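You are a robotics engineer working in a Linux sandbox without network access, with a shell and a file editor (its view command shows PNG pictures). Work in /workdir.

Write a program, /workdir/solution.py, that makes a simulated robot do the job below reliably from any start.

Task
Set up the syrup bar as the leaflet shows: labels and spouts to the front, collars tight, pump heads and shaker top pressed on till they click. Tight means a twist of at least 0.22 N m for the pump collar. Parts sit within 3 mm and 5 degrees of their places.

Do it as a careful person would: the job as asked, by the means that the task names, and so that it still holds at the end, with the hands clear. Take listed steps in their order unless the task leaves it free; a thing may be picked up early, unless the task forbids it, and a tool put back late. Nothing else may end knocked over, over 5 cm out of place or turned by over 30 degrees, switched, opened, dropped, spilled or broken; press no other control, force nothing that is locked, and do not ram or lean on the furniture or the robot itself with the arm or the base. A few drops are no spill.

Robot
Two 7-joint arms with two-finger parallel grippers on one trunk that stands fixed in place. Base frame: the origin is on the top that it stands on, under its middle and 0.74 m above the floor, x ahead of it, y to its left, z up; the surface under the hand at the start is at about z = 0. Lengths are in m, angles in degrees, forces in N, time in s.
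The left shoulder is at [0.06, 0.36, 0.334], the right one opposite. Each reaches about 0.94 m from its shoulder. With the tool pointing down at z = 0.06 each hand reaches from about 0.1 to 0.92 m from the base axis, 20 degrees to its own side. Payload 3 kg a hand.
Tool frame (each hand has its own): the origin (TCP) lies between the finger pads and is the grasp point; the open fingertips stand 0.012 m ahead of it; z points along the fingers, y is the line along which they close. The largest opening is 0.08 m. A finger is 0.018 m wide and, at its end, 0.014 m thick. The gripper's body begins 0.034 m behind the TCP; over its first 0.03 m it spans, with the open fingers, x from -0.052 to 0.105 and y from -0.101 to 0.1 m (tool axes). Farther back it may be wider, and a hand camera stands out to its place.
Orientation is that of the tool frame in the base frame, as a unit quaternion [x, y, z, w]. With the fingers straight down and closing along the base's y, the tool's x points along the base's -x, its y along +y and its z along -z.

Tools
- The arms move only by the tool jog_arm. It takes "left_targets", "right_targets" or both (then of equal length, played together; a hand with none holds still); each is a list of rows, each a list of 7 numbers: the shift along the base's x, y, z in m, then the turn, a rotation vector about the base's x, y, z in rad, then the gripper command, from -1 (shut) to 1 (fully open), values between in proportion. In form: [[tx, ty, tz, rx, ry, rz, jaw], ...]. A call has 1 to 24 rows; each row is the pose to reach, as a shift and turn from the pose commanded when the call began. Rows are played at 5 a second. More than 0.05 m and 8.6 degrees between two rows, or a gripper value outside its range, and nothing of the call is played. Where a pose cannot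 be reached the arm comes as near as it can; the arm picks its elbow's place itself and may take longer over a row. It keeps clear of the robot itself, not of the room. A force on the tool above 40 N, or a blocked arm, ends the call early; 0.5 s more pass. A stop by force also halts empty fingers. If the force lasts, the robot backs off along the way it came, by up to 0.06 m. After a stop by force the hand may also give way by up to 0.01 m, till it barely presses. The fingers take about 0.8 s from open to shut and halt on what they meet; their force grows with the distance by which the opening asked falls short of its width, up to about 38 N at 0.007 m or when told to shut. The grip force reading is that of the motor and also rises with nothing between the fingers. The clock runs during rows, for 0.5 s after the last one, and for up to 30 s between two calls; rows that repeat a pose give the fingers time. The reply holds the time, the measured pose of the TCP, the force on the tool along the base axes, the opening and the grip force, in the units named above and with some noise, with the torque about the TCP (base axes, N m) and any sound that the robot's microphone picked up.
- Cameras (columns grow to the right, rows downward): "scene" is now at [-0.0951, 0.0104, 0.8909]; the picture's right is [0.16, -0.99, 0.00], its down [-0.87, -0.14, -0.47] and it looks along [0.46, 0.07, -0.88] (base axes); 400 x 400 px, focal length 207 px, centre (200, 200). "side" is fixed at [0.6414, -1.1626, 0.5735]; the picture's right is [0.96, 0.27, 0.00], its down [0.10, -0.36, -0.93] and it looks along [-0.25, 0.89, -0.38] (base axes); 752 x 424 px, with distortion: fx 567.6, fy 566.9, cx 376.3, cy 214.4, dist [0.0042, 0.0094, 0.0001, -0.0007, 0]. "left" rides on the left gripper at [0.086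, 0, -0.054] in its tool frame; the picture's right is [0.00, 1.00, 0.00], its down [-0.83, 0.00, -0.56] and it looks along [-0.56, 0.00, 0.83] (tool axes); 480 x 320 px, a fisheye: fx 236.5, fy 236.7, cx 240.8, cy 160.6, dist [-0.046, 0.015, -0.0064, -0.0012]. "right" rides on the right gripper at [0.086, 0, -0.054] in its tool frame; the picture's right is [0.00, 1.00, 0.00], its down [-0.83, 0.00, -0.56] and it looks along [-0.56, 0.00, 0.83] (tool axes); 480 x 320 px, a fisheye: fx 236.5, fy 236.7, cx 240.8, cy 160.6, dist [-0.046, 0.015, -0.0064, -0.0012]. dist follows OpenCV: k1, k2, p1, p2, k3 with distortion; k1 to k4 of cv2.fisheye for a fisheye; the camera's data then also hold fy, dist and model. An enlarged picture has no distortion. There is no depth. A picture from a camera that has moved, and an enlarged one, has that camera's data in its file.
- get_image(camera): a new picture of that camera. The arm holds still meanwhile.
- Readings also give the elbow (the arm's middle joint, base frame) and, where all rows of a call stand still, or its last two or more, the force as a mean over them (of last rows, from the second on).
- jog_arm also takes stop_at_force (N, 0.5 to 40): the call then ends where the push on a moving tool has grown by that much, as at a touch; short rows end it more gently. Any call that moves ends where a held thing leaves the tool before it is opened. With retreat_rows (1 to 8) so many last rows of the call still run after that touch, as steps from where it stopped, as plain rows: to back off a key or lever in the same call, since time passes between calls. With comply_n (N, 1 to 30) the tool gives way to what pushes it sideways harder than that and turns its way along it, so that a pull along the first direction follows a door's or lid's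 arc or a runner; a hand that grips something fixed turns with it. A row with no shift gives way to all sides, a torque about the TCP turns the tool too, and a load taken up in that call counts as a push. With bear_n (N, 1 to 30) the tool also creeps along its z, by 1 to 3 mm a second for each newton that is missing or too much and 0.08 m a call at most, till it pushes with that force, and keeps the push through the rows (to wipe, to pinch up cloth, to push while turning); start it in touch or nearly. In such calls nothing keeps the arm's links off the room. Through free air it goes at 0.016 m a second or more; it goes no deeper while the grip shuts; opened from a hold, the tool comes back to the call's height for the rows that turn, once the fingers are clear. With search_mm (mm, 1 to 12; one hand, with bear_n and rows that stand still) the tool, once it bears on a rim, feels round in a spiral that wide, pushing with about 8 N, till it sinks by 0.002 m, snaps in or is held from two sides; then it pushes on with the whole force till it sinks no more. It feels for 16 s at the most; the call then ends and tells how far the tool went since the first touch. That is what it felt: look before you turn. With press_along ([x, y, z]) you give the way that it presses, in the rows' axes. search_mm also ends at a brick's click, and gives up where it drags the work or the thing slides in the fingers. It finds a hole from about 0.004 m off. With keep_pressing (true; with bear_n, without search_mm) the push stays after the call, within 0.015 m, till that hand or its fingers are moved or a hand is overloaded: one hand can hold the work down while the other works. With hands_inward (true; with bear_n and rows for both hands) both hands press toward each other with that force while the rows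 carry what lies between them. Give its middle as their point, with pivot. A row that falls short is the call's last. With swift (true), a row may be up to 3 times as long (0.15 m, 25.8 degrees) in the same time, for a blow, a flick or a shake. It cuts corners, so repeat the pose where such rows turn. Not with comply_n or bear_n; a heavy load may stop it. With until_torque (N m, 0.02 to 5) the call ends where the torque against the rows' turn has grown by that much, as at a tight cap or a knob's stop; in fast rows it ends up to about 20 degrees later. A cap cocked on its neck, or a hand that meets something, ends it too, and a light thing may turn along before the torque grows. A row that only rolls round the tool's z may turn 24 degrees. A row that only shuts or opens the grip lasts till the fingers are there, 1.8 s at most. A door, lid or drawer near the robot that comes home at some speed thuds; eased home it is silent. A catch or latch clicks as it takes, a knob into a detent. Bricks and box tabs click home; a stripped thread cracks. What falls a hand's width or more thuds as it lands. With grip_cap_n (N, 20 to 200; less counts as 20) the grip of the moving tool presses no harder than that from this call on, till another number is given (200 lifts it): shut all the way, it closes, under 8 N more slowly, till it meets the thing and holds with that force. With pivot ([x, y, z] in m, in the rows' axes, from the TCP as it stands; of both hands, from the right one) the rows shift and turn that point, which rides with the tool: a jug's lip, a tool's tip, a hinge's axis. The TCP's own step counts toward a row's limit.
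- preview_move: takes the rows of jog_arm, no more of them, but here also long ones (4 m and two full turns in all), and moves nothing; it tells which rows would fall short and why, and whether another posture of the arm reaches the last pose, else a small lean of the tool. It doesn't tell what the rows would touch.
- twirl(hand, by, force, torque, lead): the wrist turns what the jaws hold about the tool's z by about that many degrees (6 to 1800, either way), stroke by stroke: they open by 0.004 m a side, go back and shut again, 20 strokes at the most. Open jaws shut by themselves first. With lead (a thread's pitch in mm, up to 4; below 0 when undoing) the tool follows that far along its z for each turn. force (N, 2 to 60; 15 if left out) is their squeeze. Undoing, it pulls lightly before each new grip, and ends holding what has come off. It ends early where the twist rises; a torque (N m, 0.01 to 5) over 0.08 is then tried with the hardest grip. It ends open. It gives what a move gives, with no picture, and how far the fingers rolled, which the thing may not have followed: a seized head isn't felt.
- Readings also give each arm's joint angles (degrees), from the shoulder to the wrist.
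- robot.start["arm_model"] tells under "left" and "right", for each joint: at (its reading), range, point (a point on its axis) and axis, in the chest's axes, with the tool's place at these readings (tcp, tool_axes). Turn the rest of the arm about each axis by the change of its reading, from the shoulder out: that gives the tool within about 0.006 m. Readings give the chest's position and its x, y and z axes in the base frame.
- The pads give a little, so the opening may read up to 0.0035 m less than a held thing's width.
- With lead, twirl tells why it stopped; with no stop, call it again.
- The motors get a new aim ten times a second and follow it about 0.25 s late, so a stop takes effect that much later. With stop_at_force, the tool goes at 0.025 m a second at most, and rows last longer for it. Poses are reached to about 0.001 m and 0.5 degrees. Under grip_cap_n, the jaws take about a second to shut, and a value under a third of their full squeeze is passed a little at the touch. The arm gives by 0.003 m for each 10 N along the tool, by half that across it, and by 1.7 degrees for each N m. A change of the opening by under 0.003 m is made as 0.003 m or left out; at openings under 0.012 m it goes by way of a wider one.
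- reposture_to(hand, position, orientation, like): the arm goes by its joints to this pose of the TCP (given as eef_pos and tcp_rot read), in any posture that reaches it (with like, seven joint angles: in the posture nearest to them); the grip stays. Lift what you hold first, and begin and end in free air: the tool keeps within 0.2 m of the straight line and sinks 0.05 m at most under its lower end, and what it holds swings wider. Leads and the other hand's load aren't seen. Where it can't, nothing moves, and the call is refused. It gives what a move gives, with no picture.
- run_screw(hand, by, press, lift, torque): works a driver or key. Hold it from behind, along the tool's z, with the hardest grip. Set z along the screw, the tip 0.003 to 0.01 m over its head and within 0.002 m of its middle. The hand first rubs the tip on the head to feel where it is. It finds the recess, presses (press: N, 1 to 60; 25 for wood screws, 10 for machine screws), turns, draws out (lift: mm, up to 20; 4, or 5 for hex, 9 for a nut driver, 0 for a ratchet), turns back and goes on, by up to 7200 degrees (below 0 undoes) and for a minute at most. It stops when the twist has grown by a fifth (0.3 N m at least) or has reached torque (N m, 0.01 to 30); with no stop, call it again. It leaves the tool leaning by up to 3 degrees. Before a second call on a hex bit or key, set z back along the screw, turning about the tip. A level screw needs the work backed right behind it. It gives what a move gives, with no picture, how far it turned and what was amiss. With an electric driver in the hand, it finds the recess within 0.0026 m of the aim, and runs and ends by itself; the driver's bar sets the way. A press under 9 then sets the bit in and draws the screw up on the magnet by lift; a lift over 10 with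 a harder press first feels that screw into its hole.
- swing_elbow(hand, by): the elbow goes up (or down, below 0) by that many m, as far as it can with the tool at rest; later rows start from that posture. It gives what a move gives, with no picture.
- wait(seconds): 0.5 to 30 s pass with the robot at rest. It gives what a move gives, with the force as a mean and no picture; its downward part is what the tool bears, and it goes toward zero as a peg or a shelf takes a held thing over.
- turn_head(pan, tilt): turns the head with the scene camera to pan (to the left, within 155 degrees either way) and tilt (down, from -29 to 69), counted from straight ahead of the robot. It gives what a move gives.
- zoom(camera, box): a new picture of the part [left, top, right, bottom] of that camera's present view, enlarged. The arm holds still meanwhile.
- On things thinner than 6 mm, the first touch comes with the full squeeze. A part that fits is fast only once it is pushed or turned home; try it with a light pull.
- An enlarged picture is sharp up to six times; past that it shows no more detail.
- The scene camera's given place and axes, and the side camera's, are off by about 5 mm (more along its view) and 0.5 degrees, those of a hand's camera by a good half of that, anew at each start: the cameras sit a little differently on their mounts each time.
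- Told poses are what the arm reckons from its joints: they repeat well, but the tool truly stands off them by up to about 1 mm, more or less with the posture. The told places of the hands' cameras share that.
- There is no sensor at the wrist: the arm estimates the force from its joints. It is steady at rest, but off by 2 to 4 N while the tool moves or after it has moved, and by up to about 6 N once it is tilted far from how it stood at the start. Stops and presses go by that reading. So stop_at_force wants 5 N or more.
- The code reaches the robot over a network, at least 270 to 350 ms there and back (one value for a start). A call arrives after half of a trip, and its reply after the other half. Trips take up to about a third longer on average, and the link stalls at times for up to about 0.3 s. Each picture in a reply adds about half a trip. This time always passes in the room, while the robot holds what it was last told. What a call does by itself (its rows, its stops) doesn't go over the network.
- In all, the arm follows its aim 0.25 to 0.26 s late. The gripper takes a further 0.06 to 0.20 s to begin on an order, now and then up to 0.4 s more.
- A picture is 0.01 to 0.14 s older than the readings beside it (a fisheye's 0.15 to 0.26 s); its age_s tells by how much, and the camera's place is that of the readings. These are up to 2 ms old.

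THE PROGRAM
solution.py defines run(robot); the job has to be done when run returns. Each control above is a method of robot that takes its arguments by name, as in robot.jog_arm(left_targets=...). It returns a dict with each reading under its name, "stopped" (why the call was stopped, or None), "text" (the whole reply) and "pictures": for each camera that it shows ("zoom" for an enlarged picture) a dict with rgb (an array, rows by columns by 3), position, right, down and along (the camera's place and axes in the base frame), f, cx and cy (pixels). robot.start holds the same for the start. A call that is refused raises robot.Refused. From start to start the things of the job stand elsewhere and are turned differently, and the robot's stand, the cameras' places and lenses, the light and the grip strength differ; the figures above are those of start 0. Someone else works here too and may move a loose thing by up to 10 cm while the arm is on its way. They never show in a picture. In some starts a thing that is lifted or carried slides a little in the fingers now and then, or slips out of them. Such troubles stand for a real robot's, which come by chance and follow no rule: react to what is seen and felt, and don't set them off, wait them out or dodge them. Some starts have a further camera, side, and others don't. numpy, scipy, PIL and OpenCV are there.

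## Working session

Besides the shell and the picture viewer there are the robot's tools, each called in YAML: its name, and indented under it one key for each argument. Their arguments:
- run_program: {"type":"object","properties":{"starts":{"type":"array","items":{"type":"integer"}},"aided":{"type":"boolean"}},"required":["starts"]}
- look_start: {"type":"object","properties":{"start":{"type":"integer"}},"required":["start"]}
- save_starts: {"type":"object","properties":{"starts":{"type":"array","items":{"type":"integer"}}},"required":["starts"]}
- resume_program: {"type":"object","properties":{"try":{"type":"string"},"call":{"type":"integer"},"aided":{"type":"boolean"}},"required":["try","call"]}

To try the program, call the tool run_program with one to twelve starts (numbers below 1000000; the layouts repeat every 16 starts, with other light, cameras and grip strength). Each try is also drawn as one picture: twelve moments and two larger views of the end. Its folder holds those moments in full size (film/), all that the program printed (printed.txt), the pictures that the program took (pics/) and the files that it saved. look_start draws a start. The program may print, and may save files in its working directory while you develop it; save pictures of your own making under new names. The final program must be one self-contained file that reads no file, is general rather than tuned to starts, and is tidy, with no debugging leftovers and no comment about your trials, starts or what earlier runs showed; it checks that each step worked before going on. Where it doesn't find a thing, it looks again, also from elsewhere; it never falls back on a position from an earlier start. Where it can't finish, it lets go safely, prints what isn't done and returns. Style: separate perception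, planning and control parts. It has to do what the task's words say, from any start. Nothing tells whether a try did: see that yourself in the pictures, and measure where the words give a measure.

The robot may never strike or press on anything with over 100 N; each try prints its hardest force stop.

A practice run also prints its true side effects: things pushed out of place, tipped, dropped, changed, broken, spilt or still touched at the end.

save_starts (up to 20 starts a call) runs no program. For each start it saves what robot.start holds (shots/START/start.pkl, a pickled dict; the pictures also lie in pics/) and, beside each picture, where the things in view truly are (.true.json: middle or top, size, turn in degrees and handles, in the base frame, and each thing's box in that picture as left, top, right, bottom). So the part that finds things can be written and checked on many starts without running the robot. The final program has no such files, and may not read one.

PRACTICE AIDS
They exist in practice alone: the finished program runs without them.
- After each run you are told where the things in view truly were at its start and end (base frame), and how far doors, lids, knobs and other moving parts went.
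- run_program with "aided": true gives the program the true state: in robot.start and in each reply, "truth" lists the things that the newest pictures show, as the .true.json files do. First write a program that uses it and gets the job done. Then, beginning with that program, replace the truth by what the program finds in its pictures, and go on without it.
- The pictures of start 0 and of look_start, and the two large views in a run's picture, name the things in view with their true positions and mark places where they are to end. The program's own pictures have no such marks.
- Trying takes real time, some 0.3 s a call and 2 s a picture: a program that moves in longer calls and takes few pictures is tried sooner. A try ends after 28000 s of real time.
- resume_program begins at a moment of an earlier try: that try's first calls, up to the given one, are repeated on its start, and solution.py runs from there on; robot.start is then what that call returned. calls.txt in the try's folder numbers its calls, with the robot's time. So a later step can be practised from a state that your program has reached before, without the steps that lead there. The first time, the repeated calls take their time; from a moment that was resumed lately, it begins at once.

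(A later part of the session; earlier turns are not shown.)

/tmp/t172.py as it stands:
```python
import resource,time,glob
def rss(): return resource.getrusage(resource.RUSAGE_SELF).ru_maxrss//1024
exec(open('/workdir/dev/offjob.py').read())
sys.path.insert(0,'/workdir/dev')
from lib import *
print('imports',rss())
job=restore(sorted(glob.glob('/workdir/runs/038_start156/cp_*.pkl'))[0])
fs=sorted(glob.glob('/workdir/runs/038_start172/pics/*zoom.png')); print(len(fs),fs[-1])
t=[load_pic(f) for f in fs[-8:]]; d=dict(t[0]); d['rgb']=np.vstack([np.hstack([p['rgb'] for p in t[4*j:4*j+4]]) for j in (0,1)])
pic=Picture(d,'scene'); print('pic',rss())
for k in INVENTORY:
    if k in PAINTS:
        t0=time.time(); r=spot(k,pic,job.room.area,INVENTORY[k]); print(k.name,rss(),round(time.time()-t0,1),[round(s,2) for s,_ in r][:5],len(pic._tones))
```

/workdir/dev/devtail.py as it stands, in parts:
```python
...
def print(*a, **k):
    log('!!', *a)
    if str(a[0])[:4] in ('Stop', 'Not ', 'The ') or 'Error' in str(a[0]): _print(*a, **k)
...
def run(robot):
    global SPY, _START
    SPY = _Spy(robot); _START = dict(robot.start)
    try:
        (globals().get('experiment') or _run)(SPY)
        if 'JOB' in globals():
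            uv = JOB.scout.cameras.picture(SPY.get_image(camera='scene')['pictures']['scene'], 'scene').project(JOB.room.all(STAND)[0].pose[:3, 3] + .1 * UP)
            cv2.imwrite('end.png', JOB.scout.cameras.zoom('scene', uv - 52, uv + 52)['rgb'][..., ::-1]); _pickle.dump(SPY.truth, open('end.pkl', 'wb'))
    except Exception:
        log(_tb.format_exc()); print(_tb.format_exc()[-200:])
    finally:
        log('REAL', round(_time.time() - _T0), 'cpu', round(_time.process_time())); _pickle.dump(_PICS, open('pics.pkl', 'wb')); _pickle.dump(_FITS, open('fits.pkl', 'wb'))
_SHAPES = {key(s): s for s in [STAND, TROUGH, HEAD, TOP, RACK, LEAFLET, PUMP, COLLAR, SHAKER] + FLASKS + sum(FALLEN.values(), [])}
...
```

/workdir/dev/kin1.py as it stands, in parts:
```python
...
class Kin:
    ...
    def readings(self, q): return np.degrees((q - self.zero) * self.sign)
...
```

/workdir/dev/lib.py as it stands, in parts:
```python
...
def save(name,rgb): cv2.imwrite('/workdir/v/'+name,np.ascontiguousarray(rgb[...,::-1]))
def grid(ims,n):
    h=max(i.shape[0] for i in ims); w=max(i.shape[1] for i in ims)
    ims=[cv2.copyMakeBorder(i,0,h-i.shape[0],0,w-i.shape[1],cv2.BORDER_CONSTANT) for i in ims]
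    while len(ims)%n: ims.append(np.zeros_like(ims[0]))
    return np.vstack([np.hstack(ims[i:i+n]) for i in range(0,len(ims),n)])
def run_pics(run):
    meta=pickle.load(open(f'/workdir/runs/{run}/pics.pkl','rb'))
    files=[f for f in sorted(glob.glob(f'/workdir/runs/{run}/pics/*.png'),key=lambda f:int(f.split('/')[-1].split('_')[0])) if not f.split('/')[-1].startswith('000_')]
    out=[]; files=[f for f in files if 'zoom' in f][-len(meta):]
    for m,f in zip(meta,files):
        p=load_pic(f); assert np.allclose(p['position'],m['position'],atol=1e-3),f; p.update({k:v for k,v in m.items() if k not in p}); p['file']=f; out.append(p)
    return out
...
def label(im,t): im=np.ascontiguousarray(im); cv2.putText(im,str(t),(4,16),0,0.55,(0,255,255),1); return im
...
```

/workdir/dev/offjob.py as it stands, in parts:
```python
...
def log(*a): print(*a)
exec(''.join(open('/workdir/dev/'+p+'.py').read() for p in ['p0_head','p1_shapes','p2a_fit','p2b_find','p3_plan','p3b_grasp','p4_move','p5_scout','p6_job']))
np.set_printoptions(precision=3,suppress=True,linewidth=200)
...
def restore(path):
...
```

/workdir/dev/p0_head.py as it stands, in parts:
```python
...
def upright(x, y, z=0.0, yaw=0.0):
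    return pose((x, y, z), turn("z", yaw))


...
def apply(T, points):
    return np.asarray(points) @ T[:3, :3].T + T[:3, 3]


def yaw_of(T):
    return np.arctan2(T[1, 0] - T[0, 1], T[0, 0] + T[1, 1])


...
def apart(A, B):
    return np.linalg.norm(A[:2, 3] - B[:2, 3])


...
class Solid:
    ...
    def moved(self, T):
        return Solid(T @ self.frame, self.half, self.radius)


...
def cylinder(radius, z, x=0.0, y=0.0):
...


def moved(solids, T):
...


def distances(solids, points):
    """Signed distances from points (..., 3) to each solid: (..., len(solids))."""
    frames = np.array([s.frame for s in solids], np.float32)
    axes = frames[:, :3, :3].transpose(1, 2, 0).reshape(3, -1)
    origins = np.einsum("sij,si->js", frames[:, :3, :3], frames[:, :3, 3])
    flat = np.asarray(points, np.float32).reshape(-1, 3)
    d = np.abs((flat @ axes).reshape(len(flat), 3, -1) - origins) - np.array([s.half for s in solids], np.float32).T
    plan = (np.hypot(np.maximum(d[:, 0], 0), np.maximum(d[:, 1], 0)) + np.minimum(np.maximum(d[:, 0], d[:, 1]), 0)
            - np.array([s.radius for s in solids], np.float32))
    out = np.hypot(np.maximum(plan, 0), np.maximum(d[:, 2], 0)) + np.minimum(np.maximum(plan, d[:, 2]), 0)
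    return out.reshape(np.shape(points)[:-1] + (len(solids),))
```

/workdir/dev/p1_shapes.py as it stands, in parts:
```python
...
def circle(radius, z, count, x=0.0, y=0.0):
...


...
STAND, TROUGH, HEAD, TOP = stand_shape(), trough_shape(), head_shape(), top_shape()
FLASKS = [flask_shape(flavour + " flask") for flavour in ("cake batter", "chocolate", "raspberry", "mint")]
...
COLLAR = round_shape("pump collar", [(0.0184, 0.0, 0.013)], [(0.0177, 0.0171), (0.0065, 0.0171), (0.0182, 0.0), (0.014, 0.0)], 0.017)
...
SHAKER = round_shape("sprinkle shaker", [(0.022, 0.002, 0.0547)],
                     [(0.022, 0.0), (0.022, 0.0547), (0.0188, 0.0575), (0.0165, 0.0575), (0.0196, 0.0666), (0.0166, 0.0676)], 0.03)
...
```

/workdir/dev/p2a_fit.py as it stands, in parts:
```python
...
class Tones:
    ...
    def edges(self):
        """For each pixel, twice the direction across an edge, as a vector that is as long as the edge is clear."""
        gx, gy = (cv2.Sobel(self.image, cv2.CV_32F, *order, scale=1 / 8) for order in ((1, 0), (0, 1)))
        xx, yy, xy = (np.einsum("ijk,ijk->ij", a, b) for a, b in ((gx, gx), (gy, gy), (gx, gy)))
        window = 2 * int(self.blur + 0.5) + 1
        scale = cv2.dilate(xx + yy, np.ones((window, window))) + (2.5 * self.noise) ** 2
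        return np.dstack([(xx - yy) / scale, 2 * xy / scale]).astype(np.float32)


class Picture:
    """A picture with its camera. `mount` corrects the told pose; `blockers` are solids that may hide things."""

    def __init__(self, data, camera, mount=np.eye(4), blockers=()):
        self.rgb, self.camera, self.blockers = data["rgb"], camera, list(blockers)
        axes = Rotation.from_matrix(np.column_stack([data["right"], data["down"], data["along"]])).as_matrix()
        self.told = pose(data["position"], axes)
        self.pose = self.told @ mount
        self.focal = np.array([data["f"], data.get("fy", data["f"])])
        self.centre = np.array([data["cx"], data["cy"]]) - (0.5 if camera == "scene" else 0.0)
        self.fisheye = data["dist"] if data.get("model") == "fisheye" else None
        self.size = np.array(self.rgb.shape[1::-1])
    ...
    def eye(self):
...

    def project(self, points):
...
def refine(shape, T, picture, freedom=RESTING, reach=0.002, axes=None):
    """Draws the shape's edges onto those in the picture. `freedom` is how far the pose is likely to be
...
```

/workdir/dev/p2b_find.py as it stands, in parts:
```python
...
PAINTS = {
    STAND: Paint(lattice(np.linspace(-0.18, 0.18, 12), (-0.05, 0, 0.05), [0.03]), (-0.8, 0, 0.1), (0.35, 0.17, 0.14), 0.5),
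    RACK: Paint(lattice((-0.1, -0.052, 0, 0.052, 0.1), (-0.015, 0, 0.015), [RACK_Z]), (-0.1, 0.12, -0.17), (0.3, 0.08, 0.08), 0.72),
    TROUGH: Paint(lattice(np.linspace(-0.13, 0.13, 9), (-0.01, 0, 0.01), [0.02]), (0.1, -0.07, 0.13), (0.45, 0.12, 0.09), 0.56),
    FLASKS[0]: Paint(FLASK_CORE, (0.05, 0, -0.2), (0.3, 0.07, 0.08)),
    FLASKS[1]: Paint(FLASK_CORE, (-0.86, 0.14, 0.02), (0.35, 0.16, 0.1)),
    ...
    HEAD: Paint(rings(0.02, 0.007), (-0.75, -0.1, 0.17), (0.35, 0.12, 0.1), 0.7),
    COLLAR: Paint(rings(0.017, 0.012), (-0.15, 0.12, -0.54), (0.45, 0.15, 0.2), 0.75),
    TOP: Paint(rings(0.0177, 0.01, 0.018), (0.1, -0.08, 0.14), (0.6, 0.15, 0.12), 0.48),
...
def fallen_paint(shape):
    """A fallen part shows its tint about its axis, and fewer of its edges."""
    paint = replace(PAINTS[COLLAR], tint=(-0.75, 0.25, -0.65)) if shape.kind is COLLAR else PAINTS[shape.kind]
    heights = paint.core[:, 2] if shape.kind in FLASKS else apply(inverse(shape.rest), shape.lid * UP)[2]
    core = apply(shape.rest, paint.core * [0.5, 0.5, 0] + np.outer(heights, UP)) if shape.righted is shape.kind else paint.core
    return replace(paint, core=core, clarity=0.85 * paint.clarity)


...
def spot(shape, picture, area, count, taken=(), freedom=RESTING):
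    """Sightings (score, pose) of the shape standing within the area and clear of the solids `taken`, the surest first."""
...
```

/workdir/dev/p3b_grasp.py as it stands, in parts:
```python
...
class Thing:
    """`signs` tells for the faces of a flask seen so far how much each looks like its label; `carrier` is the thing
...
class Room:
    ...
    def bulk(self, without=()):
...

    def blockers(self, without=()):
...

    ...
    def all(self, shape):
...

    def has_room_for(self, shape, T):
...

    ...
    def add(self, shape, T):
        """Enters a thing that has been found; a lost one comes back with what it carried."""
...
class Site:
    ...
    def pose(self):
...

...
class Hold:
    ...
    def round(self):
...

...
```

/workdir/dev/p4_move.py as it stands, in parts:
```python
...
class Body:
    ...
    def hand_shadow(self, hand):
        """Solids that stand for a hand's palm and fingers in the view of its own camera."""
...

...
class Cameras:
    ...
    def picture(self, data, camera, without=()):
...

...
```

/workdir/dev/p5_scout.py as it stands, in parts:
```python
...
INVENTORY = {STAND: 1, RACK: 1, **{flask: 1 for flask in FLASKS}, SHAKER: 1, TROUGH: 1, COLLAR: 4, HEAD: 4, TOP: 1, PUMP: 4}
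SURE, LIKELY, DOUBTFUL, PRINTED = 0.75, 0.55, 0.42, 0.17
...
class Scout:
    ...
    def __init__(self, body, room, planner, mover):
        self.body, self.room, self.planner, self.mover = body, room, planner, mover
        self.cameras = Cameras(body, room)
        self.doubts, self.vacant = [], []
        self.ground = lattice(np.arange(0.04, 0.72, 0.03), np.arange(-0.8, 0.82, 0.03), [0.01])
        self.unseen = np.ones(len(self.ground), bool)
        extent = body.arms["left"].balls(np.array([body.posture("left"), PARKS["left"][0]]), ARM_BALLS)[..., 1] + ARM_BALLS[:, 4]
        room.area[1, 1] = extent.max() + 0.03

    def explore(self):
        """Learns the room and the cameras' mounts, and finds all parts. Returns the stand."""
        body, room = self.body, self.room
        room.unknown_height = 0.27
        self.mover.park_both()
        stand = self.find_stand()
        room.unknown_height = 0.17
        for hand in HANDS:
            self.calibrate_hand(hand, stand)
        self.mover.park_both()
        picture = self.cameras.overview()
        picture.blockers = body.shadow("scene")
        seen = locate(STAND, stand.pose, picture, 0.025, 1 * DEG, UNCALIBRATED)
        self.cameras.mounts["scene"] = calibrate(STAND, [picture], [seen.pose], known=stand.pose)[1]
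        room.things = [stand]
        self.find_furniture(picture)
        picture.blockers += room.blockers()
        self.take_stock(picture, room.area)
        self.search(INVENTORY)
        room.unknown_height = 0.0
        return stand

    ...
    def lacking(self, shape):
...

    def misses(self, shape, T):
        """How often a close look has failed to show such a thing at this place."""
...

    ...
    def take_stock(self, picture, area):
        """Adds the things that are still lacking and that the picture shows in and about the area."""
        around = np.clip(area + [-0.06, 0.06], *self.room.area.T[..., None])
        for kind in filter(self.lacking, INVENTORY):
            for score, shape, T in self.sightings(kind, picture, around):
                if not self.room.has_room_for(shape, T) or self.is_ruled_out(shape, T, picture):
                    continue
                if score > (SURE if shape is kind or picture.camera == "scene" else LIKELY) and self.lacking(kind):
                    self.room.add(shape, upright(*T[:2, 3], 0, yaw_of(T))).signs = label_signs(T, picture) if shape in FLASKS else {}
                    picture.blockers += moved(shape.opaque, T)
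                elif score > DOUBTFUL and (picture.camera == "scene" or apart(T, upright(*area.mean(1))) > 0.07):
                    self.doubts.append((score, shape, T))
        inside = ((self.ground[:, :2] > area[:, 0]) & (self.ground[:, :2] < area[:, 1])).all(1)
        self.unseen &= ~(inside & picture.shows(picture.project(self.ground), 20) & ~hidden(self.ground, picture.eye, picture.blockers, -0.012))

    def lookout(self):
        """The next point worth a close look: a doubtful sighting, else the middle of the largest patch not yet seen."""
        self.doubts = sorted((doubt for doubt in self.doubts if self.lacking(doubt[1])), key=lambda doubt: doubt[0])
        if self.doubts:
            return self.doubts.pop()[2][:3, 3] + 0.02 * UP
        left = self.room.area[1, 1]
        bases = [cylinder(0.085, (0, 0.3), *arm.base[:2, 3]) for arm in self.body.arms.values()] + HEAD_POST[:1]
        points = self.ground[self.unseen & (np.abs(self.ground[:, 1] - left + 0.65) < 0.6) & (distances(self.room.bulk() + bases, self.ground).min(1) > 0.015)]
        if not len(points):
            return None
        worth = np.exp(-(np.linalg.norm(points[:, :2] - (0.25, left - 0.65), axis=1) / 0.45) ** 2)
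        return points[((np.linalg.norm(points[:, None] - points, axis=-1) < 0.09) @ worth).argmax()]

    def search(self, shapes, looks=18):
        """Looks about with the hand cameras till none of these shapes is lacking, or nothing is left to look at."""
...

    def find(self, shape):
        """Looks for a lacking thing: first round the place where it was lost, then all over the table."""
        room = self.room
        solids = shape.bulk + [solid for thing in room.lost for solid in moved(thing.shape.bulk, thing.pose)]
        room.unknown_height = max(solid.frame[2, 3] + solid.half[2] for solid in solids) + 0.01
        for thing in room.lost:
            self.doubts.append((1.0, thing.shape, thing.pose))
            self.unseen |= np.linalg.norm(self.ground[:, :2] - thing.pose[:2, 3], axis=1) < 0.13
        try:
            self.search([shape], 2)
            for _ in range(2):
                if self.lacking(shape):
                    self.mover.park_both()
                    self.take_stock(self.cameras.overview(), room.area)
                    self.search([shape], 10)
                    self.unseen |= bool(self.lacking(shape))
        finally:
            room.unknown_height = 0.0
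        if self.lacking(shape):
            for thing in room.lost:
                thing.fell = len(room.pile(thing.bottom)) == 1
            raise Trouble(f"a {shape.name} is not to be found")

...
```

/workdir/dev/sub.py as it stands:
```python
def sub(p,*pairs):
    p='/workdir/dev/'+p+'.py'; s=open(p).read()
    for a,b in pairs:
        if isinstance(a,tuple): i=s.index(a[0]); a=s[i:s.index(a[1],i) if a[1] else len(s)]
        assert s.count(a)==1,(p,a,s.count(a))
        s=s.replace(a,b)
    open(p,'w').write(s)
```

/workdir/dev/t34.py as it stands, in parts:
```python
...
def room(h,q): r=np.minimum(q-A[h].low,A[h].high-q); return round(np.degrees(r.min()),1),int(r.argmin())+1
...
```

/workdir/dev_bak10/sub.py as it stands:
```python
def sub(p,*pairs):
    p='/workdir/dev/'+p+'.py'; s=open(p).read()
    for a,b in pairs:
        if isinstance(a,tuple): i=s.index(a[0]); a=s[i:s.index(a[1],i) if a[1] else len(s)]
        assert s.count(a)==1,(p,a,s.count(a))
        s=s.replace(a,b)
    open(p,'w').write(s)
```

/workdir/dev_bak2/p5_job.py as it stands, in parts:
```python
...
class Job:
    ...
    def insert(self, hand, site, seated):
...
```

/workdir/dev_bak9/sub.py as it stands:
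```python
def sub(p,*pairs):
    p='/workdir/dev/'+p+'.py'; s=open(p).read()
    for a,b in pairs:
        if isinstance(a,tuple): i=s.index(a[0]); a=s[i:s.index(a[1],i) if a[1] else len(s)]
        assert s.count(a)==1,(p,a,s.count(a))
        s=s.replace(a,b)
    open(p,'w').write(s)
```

```bash
cd /workdir; export OMP_NUM_THREADS=1 OPENBLAS_NUM_THREADS=1; cat > /tmp/e.py <<'E'
exec(open('/workdir/dev/sub.py').read())
sub('p0_head',(('    flat = np.asarray(points, np.float32)','    return out.reshape'),'''    halves, radii = np.float32([s.half for s in solids]).T, np.float32([s.radius for s in solids])
    flat = np.asarray(points, np.float32).reshape(-1, 3)
    out = np.empty((len(flat), len(solids)), np.float32)
    for k in range(0, len(flat), 2000):
        x, y, z = np.moveaxis(np.abs((flat[k:k + 2000] @ axes).reshape(-1, 3, len(solids)) - origins) - halves, 1, 0)
        plan = np.hypot(np.maximum(x, 0), np.maximum(y, 0)) + np.minimum(np.maximum(x, y), 0) - radii
        out[k:k + 2000] = np.hypot(np.maximum(plan, 0), np.maximum(z, 0)) + np.minimum(np.maximum(plan, z), 0)
'''))
sub('p2a_fit',(('        gx, gy = (cv2.Sobel','\n\n\nclass Picture'),'''        xx, yy, xy = np.zeros((3,) + self.image.shape[:2], np.float32)
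        for channel in range(3):
            gx, gy = (cv2.Sobel(self.image[..., channel], cv2.CV_32F, *order, scale=1 / 8) for order in ((1, 0), (0, 1)))
            xx += gx * gx
            yy += gy * gy
            xy += gx * gy
        window = 2 * int(self.blur + 0.5) + 1
        scale = cv2.dilate(xx + yy, np.ones((window, window))) + np.float32(2.5 * self.noise) ** 2
        return np.dstack([(xx - yy) / scale, 2 * xy / scale])'''))
sub('devtail',("'cpu', round(_time.process_time())); _pickle","'cpu', round(_time.process_time()), 'MB', __import__('resource').getrusage(0).ru_maxrss // 1024); _pickle"))
E
python3 /tmp/e.py; python3 /tmp/t172.py | cut -c1-100
cat > dev/t_sight.py <<'E'
exec(open('/workdir/dev/offjob.py').read())
sys.path.insert(0,'/workdir/dev')
from lib import *
import glob,os,re
rows=[]
for run in sys.argv[1:]:
  for d in sorted(glob.glob(f'/workdir/runs/{run}_*')):
    cps=sorted(glob.glob(d+'/cp_*.pkl'),key=lambda f:int(f.split('_')[-1][:-4]))
    if not cps or not os.path.exists(d+'/pics.pkl'): continue
    job=restore(cps[0]); n0=int(cps[0].split('_')[-1][:-4]); name=d.split('/')[-1]
    if name=='038_start173':
        for xy in ((.225,-.385),(.163,-.431)): job.room.things.append(Thing(COLLAR,upright(*xy)))
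    for p in [p for p in run_pics(name) if 35<p['n']<=n0 and p['camera']!='scene'][:4]:
        h=p['camera']; pic=Picture(p,h,job.scout.cameras.mounts[h])
        tool=pose(p[h+'_eef_pos'],Rotation.from_quat(p[h+'_tcp_rot']).as_matrix())
        job.body.readings.update({k:p[k] for k in p if k.startswith(h+'_')})
        c=pic.eye-pic.pose[:3,2]*(pic.eye[2]-.02)/pic.pose[2,2]; area=np.column_stack([c[:2]-.18,np.minimum(c[:2]+.18,job.room.area[:,1])])
        for kind in (COLLAR,HEAD,TOP,SHAKER,*FLASKS):
            mine=job.room.all(kind)
            pic.blockers=job.body.hand_shadow(h)+job.room.blockers(mine)+[cylinder(.085,(0,.3),*a.base[:2,3]) for a in job.body.arms.values()]
            for s,T in spot(kind,pic,area,len(mine),job.room.bulk(mine)):
                dist=min([apart(T,t.pose) for t in mine]+[1])
                if dist<.006 or dist>.04: rows.append((kind.name,dist<.006,s,apart(T,upright(*c[:2])),name,p['n'],T[:2,3]))
pickle.dump(rows,open('/tmp/sight.pkl','wb'))
for k in sorted({r[0] for r in rows}):
    print(k,'TRUE central',np.sort([r[2] for r in rows if r[0]==k and r[1] and r[3]<.1]).round(2)[:14],'n',sum(r[0]==k and r[1] for r in rows))
    print('   FALSE',[(round(r[2],2),round(r[3],2),r[4][-3:],r[5]) for r in sorted((r for r in rows if r[0]==k and not r[1]),key=lambda r:-r[2])[:4]])
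E
python3 dev/t_sight.py 036 037 038 2>&1 | sed 's/np.float64//g'
```

```text
imports 95
20 /workdir/runs/038_start172/pics/044_zoom.png
pic 137
stand 231 13.5 [np.float64(0.73), np.float64(0.68), np.float64(0.66), np.float64(0.54), np.float64(0
rack 231 1.1 [np.float64(0.79), np.float64(0.7), np.float64(0.66), np.float64(0.48), np.float64(0.4)
cake batter flask 261 1.0 [np.float64(0.81), np.float64(0.31), np.float64(0.19), np.float64(0.17), n
chocolate flask 261 1.6 [np.float64(1.0)] 3
raspberry flask 261 0.3 [np.float64(0.97)] 3
mint flask 261 0.4 [np.float64(0.95)] 3
sprinkle shaker 261 0.3 [np.float64(0.97)] 3
drip trough 261 1.7 [np.float64(1.14)] 3
pump collar 261 0.4 [np.float64(0.96), np.float64(0.92), np.float64(0.92), np.float64(0.32)] 3
pump head 261 5.9 [np.float64(1.01), np.float64(0.93), np.float64(0.84), np.float64(0.74), np.float6
shaker top 261 2.5 [np.float64(0.9), np.float64(0.57), np.float64(0.46), np.float64(0.42), np.float6
cake batter flask TRUE central [0.84 0.95 0.95 0.98] n 7
   FALSE [((0.32), (0.07), '154', 38), ((0.29), (0.14), '154', 38), ((0.29), (0.11), '154', 38), ((0.22), (0.03), '154', 38)]
chocolate flask TRUE central [0.9  0.92 0.94] n 9
   FALSE [((0.54), (0.13), '135', 38), ((0.49), (0.14), '168', 40), ((0.48), (0.14), '167', 40), ((0.48), (0.16), '159', 41)]
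mint flask TRUE central [1.08 1.1  1.11 1.16] n 7
   FALSE [((0.5), (0.17), '104', 39), ((0.29), (0.17), '104', 39), ((0.27), (0.12), '154', 38), ((0.27), (0.13), '151', 38)]
pump collar TRUE central [0.33 0.49 0.55 0.59 0.6  0.62 0.63 0.63 0.64 0.64 0.66 0.67 0.67 0.67] n 91
   FALSE [((0.73), (0.07), '110', 44), ((0.72), (0.04), '150', 40), ((0.7), (0.01), '153', 38), ((0.45), (0.14), '110', 49)]
pump head TRUE central [0.66 0.76 0.76 0.76 0.78 0.78 0.86 0.87 0.88 0.89 0.95 0.97 1.1  1.21] n 60
   FALSE [((0.47), (0.2), '153', 41), ((0.44), (0.15), '144', 38), ((0.43), (0.09), '157', 38), ((0.43), (0.18), '144', 38)]
raspberry flask TRUE central [0.81] n 4
   FALSE [((0.29), (0.1), '150', 53), ((0.12), (0.11), '175', 37), ((0.09), (0.1), '175', 46), ((0.08), (0.14), '150', 53)]
shaker top TRUE central [0.93 0.99 0.99 1.07 1.07 1.15] n 15
   FALSE [((0.63), (0.22), '110', 49), ((0.47), (0.05), '165', 50), ((0.46), (0.07), '153', 41), ((0.46), (0.14), '103', 37)]
sprinkle shaker TRUE central [1.13 1.15 1.31] n 5
   FALSE [((0.74), (0.15), '104', 45), ((0.64), (0.02), '104', 39), ((0.62), (0.02), '154', 38)]
```

```bash
cd /workdir; export OMP_NUM_THREADS=1 OPENBLAS_NUM_THREADS=1; grep -n "COLLAR" dev/p1_shapes.py; for r in 037_start110 036_start150 036_start153; do echo $r $(grep -c "^   pump collar" runs/$r/log.txt); done; cat > /tmp/t.py <<'E'
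exec(open('/workdir/dev/offjob.py').read())
sys.path.insert(0,'/workdir/dev')
from lib import *
import glob
rows=pickle.load(open('/tmp/sight.pkl','rb'))
R=sorted([r for r in rows if r[0]=='pump collar' and r[1] and r[3]<.1],key=lambda r:r[2])
ims=[]
for r in R[:8]+R[-4:]:
    job=restore(sorted(glob.glob(f'/workdir/runs/{r[4]}/cp_*.pkl'))[0])
    p=[p for p in run_pics(r[4]) if p['n']==r[5]][0]; pic=Picture(p,p['camera'],job.scout.cameras.mounts[p['camera']])
    fit=refine(COLLAR,upright(*r[6]),pic); uv=pic.project(apply(fit.pose,fit.local)); c=uv.mean(0).astype(int)
    im=cv2.copyMakeBorder(p['rgb'],50,50,50,50,0)[c[1]+5:c[1]+95,c[0]+5:c[0]+95]; im=cv2.resize(im,None,fx=4,fy=4,interpolation=cv2.INTER_CUBIC)
    for (u,v),s in zip(uv-c+45.5,fit.sure): cv2.circle(im,(int(4*u),int(4*v)),2,(255*(1-s),255*s,0),-1)
    ims.append(label(im,f'{r[4][-3:]} {r[2]:.2f} sup {fit.support:.2f}'))
save('a.png',grid(ims,4))
E
python3 /tmp/t.py
```

```text
212:COLLAR = round_shape("pump collar", [(0.0184, 0.0, 0.013)], [(0.0177, 0.0171), (0.0065, 0.0171), (0.0182, 0.0), (0.014, 0.0)], 0.017)
213:COLLAR.opaque = COLLAR.bulk = COLLAR.bulk + [cylinder(0.0177, (0.013, 0.0171))]
217:COLLAR_Z = 0.1035
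218:COLLARED_PUMP = stacked(PUMP, COLLAR, COLLAR_Z)
222:          COLLAR: [toppled(COLLAR, 0.0085, slack=25)], TOP: [toppled(TOP, 0.009, 97, slack=25)],
224:for cap in (COLLAR, TOP):
037_start110 3
036_start150 3
036_start153 3
```

View /workdir/v/a.png

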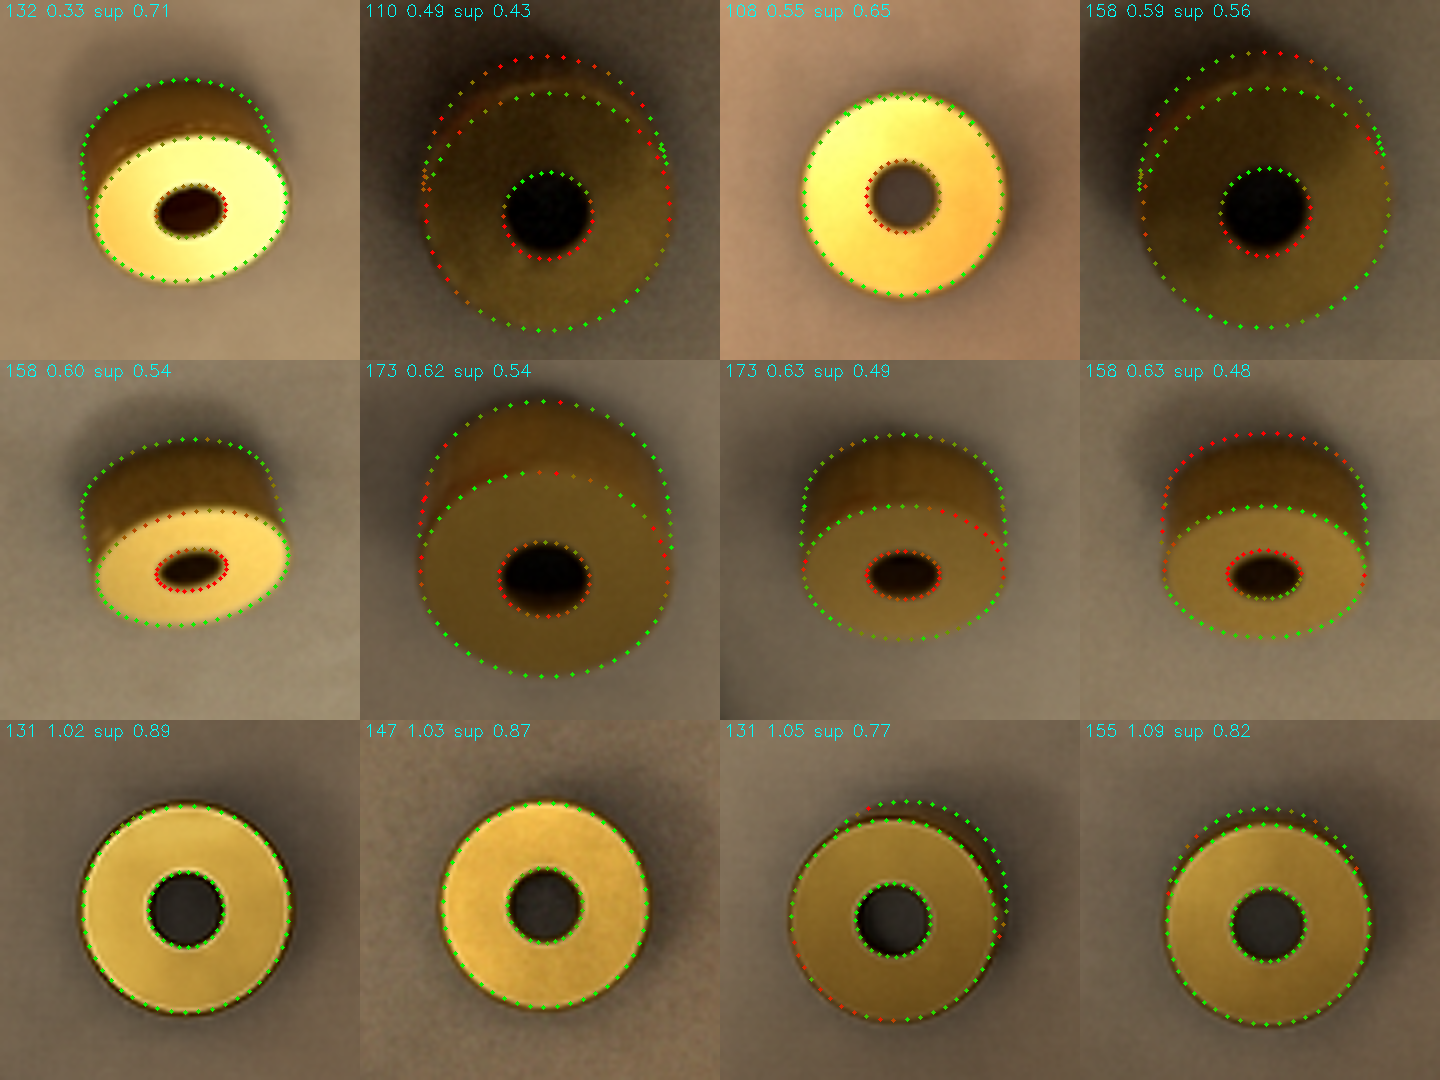

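```bash
cd /workdir; export OMP_NUM_THREADS=1 OPENBLAS_NUM_THREADS=1; cat > /tmp/e.py <<'E'
exec(open('/workdir/dev/sub.py').read())
sub('p2b_find',('(-0.15, 0.12, -0.54), (0.45, 0.15, 0.2), 0.75)','(-0.05, 0.1, -0.54), (0.7, 0.15, 0.2), 0.6)'),
 ('replace(PAINTS[COLLAR], tint=(-0.75, 0.25, -0.65))','replace(PAINTS[COLLAR], tint=(-0.75, 0.25, -0.65), spread=(0.45, 0.15, 0.2), clarity=0.7)'))
sub('p5_scout',('self.doubts, self.vacant = [], []','self.doubts, self.faint, self.vacant = [], [], []'),
('''        self.search(INVENTORY)
''','''        self.search(INVENTORY)
        self.trust_faint()
'''),
('''                    picture.blockers += moved(shape.opaque, T)
                elif score > DOUBTFUL and (picture.camera == "scene" or apart(T, upright(*area.mean(1))) > 0.07):
                    self.doubts.append((score, shape, T))
''','''                    picture.blockers += moved(shape.opaque, T)
                    continue
                if score > DOUBTFUL and (picture.camera == "scene" or apart(T, upright(*area.mean(1))) > 0.07):
                    self.doubts.append((score, shape, T))
                if score > LIKELY and picture.camera != "scene":
                    self.faint.append((score, shape, T))
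'''),
('''    def lookout(self):''','''    def trust_faint(self):
        """Where a whole search has shown a thing nowhere for sure, takes its best sighting from close by."""
        for _, shape, T in sorted(self.faint, key=lambda sighting: -sighting[0]):
            if self.lacking(shape) and self.room.has_room_for(shape, T) and not self.misses(shape, T):
                self.room.add(shape, upright(*T[:2, 3], 0, yaw_of(T)))
        self.faint = []

    def lookout(self):'''),
('''        room = self.room
        solids = shape.bulk''','''        room, self.faint = self.room, []
        solids = shape.bulk'''),
('''                    self.search([shape], 10)
''','''                    self.search([shape], 10)
                    self.trust_faint()
'''),
('''    def find(self, shape):
        """Looks for a lacking thing: first round the place where it was lost, then all over the table."""
''','''    def find(self, shape):
        """Looks for a lacking thing: first round the place where it was lost, then all over the table."""
'''))
E
python3 /tmp/e.py; python3 dev/t_sight.py 036 037 038 2>&1 | sed 's/np.float64//g' | grep -A1 collar; grep -n "self.lacking(shape)" dev/p5_scout.py
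```

```text
pump collar TRUE central [0.55 0.65 0.78 0.79 0.8  0.81 0.81 0.83 0.84 0.84 0.86 0.87 0.88 0.88] n 92
   FALSE [((0.93), (0.04), '150', 40), ((0.92), (0.07), '110', 44), ((0.89), (0.01), '153', 38), ((0.55), (0.14), '110', 49)]
185:            if self.lacking(shape) and self.room.has_room_for(shape, T) and not self.misses(shape, T):
223:                if self.lacking(shape):
228:                    self.unseen |= bool(self.lacking(shape))
231:        if self.lacking(shape):
```

```bash
cd /workdir; for s in 157 158 167 168 174; do echo "=== $s"; grep -n -B3 -A1 "^!!" runs/038_start$s/log.txt | grep -v -E "zoom \{|^--|syrup bar is set" | sed -E 's/ T \[[^]]*\]//; s/ q \[[^]]*\]//' | cut -c1-215; done
```

```text
=== 157
223-   #144 measure raspberry flask 0.7 209 moved [-0.2 -0.1  0.1] 0.2 ERR [ 0.3 -0.1 -0.4] yaw 0.3 tilt 0.0/0
224-#145 jog_arm  r d=[0. 0. 0.] j=-1.00 n=1 t 269.0 p [0.5197, 0.2067, 0.1281] F [-1.0, -0.1, 1.1] w 0.0279 32.9  
225-#146 jog_arm  r d=[ 0.  0. 60.] j=-1.00 n=5 t 270.5 p [0.5197, 0.2074, 0.1757] F [-0.5, 0.8, 2.9] w 0.0 23.4  stopped in row 4 (right hand): the held thing left the tool; the commanded pose is now the measured o
226:!! raspberry flask: the hand did not get through
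227-#147 jog_arm  r d=[-0.2 -0.4 12.3] j=-1.00 n=1 t 271.6 p [0.5194, 0.2069, 0.1873] F [-0.4, 0.5, -0.7] w 0.0 23.2  
377-#251 jog_arm  r d=[-0.4  0.2  0.1] j=-0.25 n=1 t 480.1 p [0.4416, -0.5197, 0.1377] F [-0.8, 0.7, 0.9] w 0.0303 0.0  
378-#252 jog_arm  r d=[0. 0. 0.] j=-1.00 n=1 t 481.5 p [0.4418, -0.5196, 0.1375] F [-0.5, 0.7, 1.2] w 0.0112 32.6  
379-#253 jog_arm  r d=[  0.   0. 140.] j=-1.00 n=10 t 483.7 p [0.4421, -0.5193, 0.2276] F [0.0, 0.5, -0.2] w 0.0 24.0  stopped in row 7 (right hand): the held thing left the tool; the commanded pose is now the measu
380:!! pump of the raspberry flask: the hand did not get through
381-#254 jog_arm  r d=[-0.2 -0.1 50. ] j=-1.00 n=3 t 485.2 p [0.4419, -0.5193, 0.2777] F [-1.6, 0.1, 0.4] w 0.0 23.9  
711-#508 reposture_to  r  t 1318.9 p [0.3485, -0.7502, 0.1528] F [0.0, -0.4, -0.9] w 0.0272 32.8 dq 2 
712-   #509 TRUTH new place pump head [0.57, -0.403, 0.013] 37.0 167
713-#509 reposture_to  r  t 1321.2 p [0.5547, -0.5003, 0.2263] F [6.8, 18.9, 1.9] w 0.0 25.1 dq 37 heard: thud | stopped (right hand): the held thing left the tool; the commanded pose is now the measured one
714:!! head of the chocolate flask: the arm stopped on its way: stopped (right hand): the held thing left the tool; the commanded pose is now the measured one
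715-#510 reposture_to  r  t 1323.5 p [0.4829, -0.459, 0.2145] F [-0.6, -0.1, 0.0] w 0.0 24.2 dq 1 
938-#677 jog_arm  r d=[0. 0. 0.] j=-1.00 n=1 t 1698.6 p [0.4052, 0.2998, 0.0456] F [-0.3, 0.0, 0.5] w 0.0435 32.9  
939-   #678 TRUTH new place sprinkle shaker [0.423, 0.297, 0.034] -69.0 1
940-#678 jog_arm  r d=[ 0.  0. 40.] j=-1.00 n=3 t 1700.4 p [0.4047, 0.3, 0.0858] F [0.2, 1.3, 0.2] w 0.0224 0.0  stopped in row 3 (right hand): the held thing left the tool; the commanded pose is now the measured on
941:!! sprinkle shaker: the hand did not get through
942-#679 jog_arm  r d=[0.7 0.1 0.1] j=-1.00 n=1 t 1701.2 p [0.4051, 0.3001, 0.0859] F [-0.1, 1.6, 1.2] w 0.0 25.3  stopped in row 1 (right hand): the held thing left the tool; the commanded pose is now the measured 
943:!! sprinkle shaker: the sprinkle shaker slipped in the fingers
944-#680 jog_arm  r d=[ 0.1 -0.3 -0.3] j=-1.00 n=1 t 1703.8 p [0.4051, 0.3001, 0.0859] F [-0.1, 1.5, 1.2] w 0.0 26.2  
1059-   #761 measure pump head 0.62 215 moved [ 0.5  0.5 -0.1] -1.4 
1060-   done head of the mint flask [('mint syrup ', [0.41, -0.221, 0.084], -90.0, 0), ('pump', [0.41, -0.221, 0.113], -58.0, 0), ('pump collar', [0.41, -0.221, 0.147], 64.0, 0)]
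1061-#762 reposture_to  l  t 1880.3 p [0.3893, 0.2073, 0.8428] F [5.6, -1.0, -0.8] w 0.0639 0.0 dq 4 
1063-#763 get_image {'camera': 'scene'}
=== 158
353-#239 jog_arm {'stop_at_force': 8} r d=[  0.   0. -97.] j=-1.00 n=5 t 489.1 p [0.404, 0.0022, 0.2161] F [0.4, -2.2, 1.0] w 0.0105 42.8  
355-   #240 in hand 0.23 291 [ 0.5 -0.5 -0. ] [ 0.1 -0.   1.4] ERR [ 0.6 -1.4 12.9] yaw -0.0 tilt 0.5/1 | before ERR [ 0.6 -0.3 12.8] yaw 0.0 tilt 0.1/1
356:!! pump of the chocolate flask: the pump is not seen in the hand
357-#241 jog_arm  r d=[ 0.  0. 97.] j=-1.00 n=5 t 492.0 p [0.4038, 0.0023, 0.3143] F [1.4, -0.8, 0.7] w 0.0105 43.1  
845-   #596 measure pump head 0.54 217 moved [-1.4 -2.6 -0.1] 0.3 ERR [ 0.2 -0.2 -0.7] yaw -0.4 tilt 0.0/0
846-   done head of the mint flask [('mint syrup ', [0.404, -0.151, 0.084], -89.0, 0), ('pump', [0.404, -0.15, 0.113], -55.0, 0), ('pump head', [0.383, -0.151, 0.191], -90.0, 0), ('pump collar', [0.404, -0.151, 0.14
847-#597 reposture_to  l  t 1489.6 p [0.3889, 0.2073, 0.8425] F [0.5, 0.9, 0.5] w 0.064 0.2 dq 2 
849-#598 get_image {'camera': 'scene'}
=== 167
103-#55 jog_arm  r d=[  1.3  12.7 -17.3] r0.7 j=-0.55 n=2 t 152.4 p [0.1612, 0.1556, 0.066] F [-1.9, 0.9, 0.9] w 0.0179 0.1  
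104-   #56 TRUTH new place drip trough [0.198, 0.142, 0.01] -89.0 0
105-#56 jog_arm {'stop_at_force': 10} r d=[ -0.2  25.  -43.3] j=-0.55 n=3 t 155.2 p [0.1613, 0.1752, 0.0346] F [-0.6, -1.0, 4.5] w 0.018 0.3  stopped in row 3 (right hand): the force on the tool changed by as much a
106:!! drip trough: the hand did not get through
107-#57 jog_arm  r d=[  0.3 -29.5  48.9] j=-0.55 n=3 t 156.7 p [0.1616, 0.1448, 0.0826] F [-2.1, 0.5, 0.2] w 0.0179 0.1  
136-#81 jog_arm  r d=[0. 0. 0.] j=-0.55 n=1 t 233.9 p [0.1613, 0.2123, 0.0897] F [0.3, 0.0, -1.2] w 0.0178 0.0  
138-   #82 measure drip trough 0.37 220 moved [-0.2 -0.  -0. ] -0.6 
139:!! drip trough: the drip trough is not where it was
140-#83 reposture_to  r  t 236.7 p [0.1979, 0.1042, 0.2143] F [-0.2, 0.5, -0.3] w 0.0178 0.0 dq 5 
466-#321 jog_arm  l d=[ 0.3  0.3 -0.2] j=-0.25 n=1 t 683.7 p [0.5119, -0.2672, 0.1377] F [1.8, 1.2, -0.7] w 0.0302 0.1  
467-#322 jog_arm  l d=[0. 0. 0.] j=-1.00 n=1 t 685.1 p [0.5121, -0.2675, 0.1375] F [1.0, 1.3, 0.7] w 0.0112 40.4  
468-#323 jog_arm  l d=[  0.   0. 140.] j=-1.00 n=10 t 687.4 p [0.5122, -0.2676, 0.2454] F [1.5, 1.6, 0.3] w 0.0 29.6  stopped in row 8 (left hand): the held thing left the tool; the commanded pose is now the measure
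469:!! pump of the mint flask: the hand did not get through
470-#324 jog_arm  l d=[-0.2  0.3 31.8] j=-1.00 n=2 t 688.8 p [0.5121, -0.2672, 0.2766] F [1.7, 1.6, -0.7] w 0.0 29.5  
840-   #591 measure pump head 0.7 251 moved [-0.8  0.3 -0. ] 0.2 
841-   done head of the mint flask [('mint syrup ', [0.415, 0.084, 0.084], -89.0, 0), ('pump', [0.416, 0.085, 0.113], -14.0, 0)]
842-#592 reposture_to  l  t 1459.7 p [0.3892, 0.2066, 0.8424] F [2.4, 1.3, 1.4] w 0.0639 0.1 dq 4 
844-#593 get_image {'camera': 'scene'}
=== 168
542-#372 jog_arm  l d=[0. 0. 0.] j=0.15 n=1 t 993.7 p [0.2611, 0.421, 0.0665] F [0.7, 1.9, 0.9] w 0.046 0.0  
544-   #373 measure pump head 0.06 196 moved [-2.   8.4  0. ] 5.3 
545:!! head of the cake batter flask: the pump head is not where it was
546-#374 reposture_to  l  t 997.6 p [0.2609, 0.4215, 0.2669] F [0.5, 1.9, 0.4] w 0.046 0.0 dq 1 
577-   #399 measure pump head 0.66 197 moved [1.2 1.1 0.4] 0.1 
578-#400 jog_arm  r d=[-17.5  -7.3  67.4] j=0.15 n=4 t 1052.1 p [0.4165, 0.3313, 0.2479] F [-0.4, 1.0, -1.6] w 0.046 0.0  
579:!! head of the cake batter flask: the hand did not get through
580-#401 jog_arm  r d=[ 0.6  1.1 15. ] r0.8 j=0.15 n=1 t 1053.3 p [0.4164, 0.3322, 0.2631] F [-0.9, 1.0, 1.0] w 0.046 0.0  
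805-   #562 measure pump head 0.72 218 moved [ 0.3  0.8 -0.1] -0.4 ERR [ 0.7  0.4 -0.5] yaw 0.0 tilt 0.0/0
806-   done head of the mint flask [('mint syrup ', [0.443, 0.111, 0.084], -87.0, 0), ('pump', [0.442, 0.111, 0.113], -56.0, 0), ('pump head', [0.422, 0.11, 0.191], -88.0, 0), ('pump collar', [0.443, 0.111, 0.147], 
807-#563 reposture_to  l  t 1390.1 p [0.3896, 0.2063, 0.8424] F [0.7, 0.0, -1.1] w 0.0639 0.1 dq 3 
809-#564 get_image {'camera': 'scene'}
=== 174
193-#123 jog_arm  l d=[-0.4  0.3 -0.2] j=0.25 n=1 t 226.1 p [0.4914, 0.286, 0.128] F [2.0, 0.3, 0.8] w 0.0499 0.0  
194-#124 jog_arm  l d=[0. 0. 0.] j=-1.00 n=1 t 227.6 p [0.4914, 0.286, 0.1285] F [2.2, 0.9, 2.7] w 0.0279 45.1  
195-#125 jog_arm  l d=[ 0.  0. 60.] j=-1.00 n=5 t 229.1 p [0.491, 0.2859, 0.178] F [2.3, -1.1, -1.7] w 0.0 33.4  stopped in row 5 (left hand): the held thing left the tool; the commanded pose is now the measured one
196:!! chocolate flask: the hand did not get through
197-#126 jog_arm  l d=[0.3 0.3 9.8] j=-1.00 n=1 t 230.2 p [0.4916, 0.286, 0.1875] F [2.2, -0.7, -0.6] w 0.0 33.2  
450-#304 jog_arm  l d=[0. 0. 0.] j=0.35 n=1 t 602.0 p [0.2778, -0.2548, 0.0851] F [1.9, 1.2, 0.0] w 0.0542 0.2  
452-   #305 measure pump collar 0.12 105 moved [-11.5   3.5  -0. ] -0.0 
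453:!! collar of the cake batter flask: the pump collar is not where it was
454-#306 reposture_to  l  t 604.3 p [0.2773, -0.2544, 0.1451] F [1.9, -1.4, 1.9] w 0.0542 0.0 dq 0 
787-#561 jog_arm {'stop_at_force': 10} r d=[  6.5  11.2 -48.3] j=0.55 n=3 t 1391.3 p [0.3343, 0.303, 0.0458] F [-0.5, 2.6, 2.6] w 0.0623 0.1  
789-   #562 measure sprinkle shaker 0.28 265 moved [0.5 0.7 0. ] 0.1 ERR [2.7 2.6 0. ] yaw -0.0 tilt 0.0/0
790:!! sprinkle shaker: the sprinkle shaker is not where it was
791-#563 jog_arm  r d=[ -9.1 -15.7  67.6] j=0.55 n=4 t 1393.8 p [0.3255, 0.2871, 0.1137] F [2.1, 1.8, 1.7] w 0.0623 0.1  
885-   #627 measure pump head 0.76 215 moved [-0.2  1.8  0. ] -0.9 ERR [ 1.6  0.5 -0.5] yaw -0.7 tilt 0.0/0
886-   done head of the mint flask [('mint syrup ', [0.404, -0.151, 0.084], -89.0, 0), ('pump', [0.404, -0.151, 0.113], -70.0, 0), ('pump head', [0.383, -0.151, 0.191], -90.0, 0), ('pump collar', [0.404, -0.151, 0.1
887-#628 reposture_to  l  t 1527.7 p [0.3895, 0.2069, 0.8427] F [2.2, 0.6, -0.4] w 0.0635 0.1 dq 0 
889-#629 get_image {'camera': 'scene'}
```

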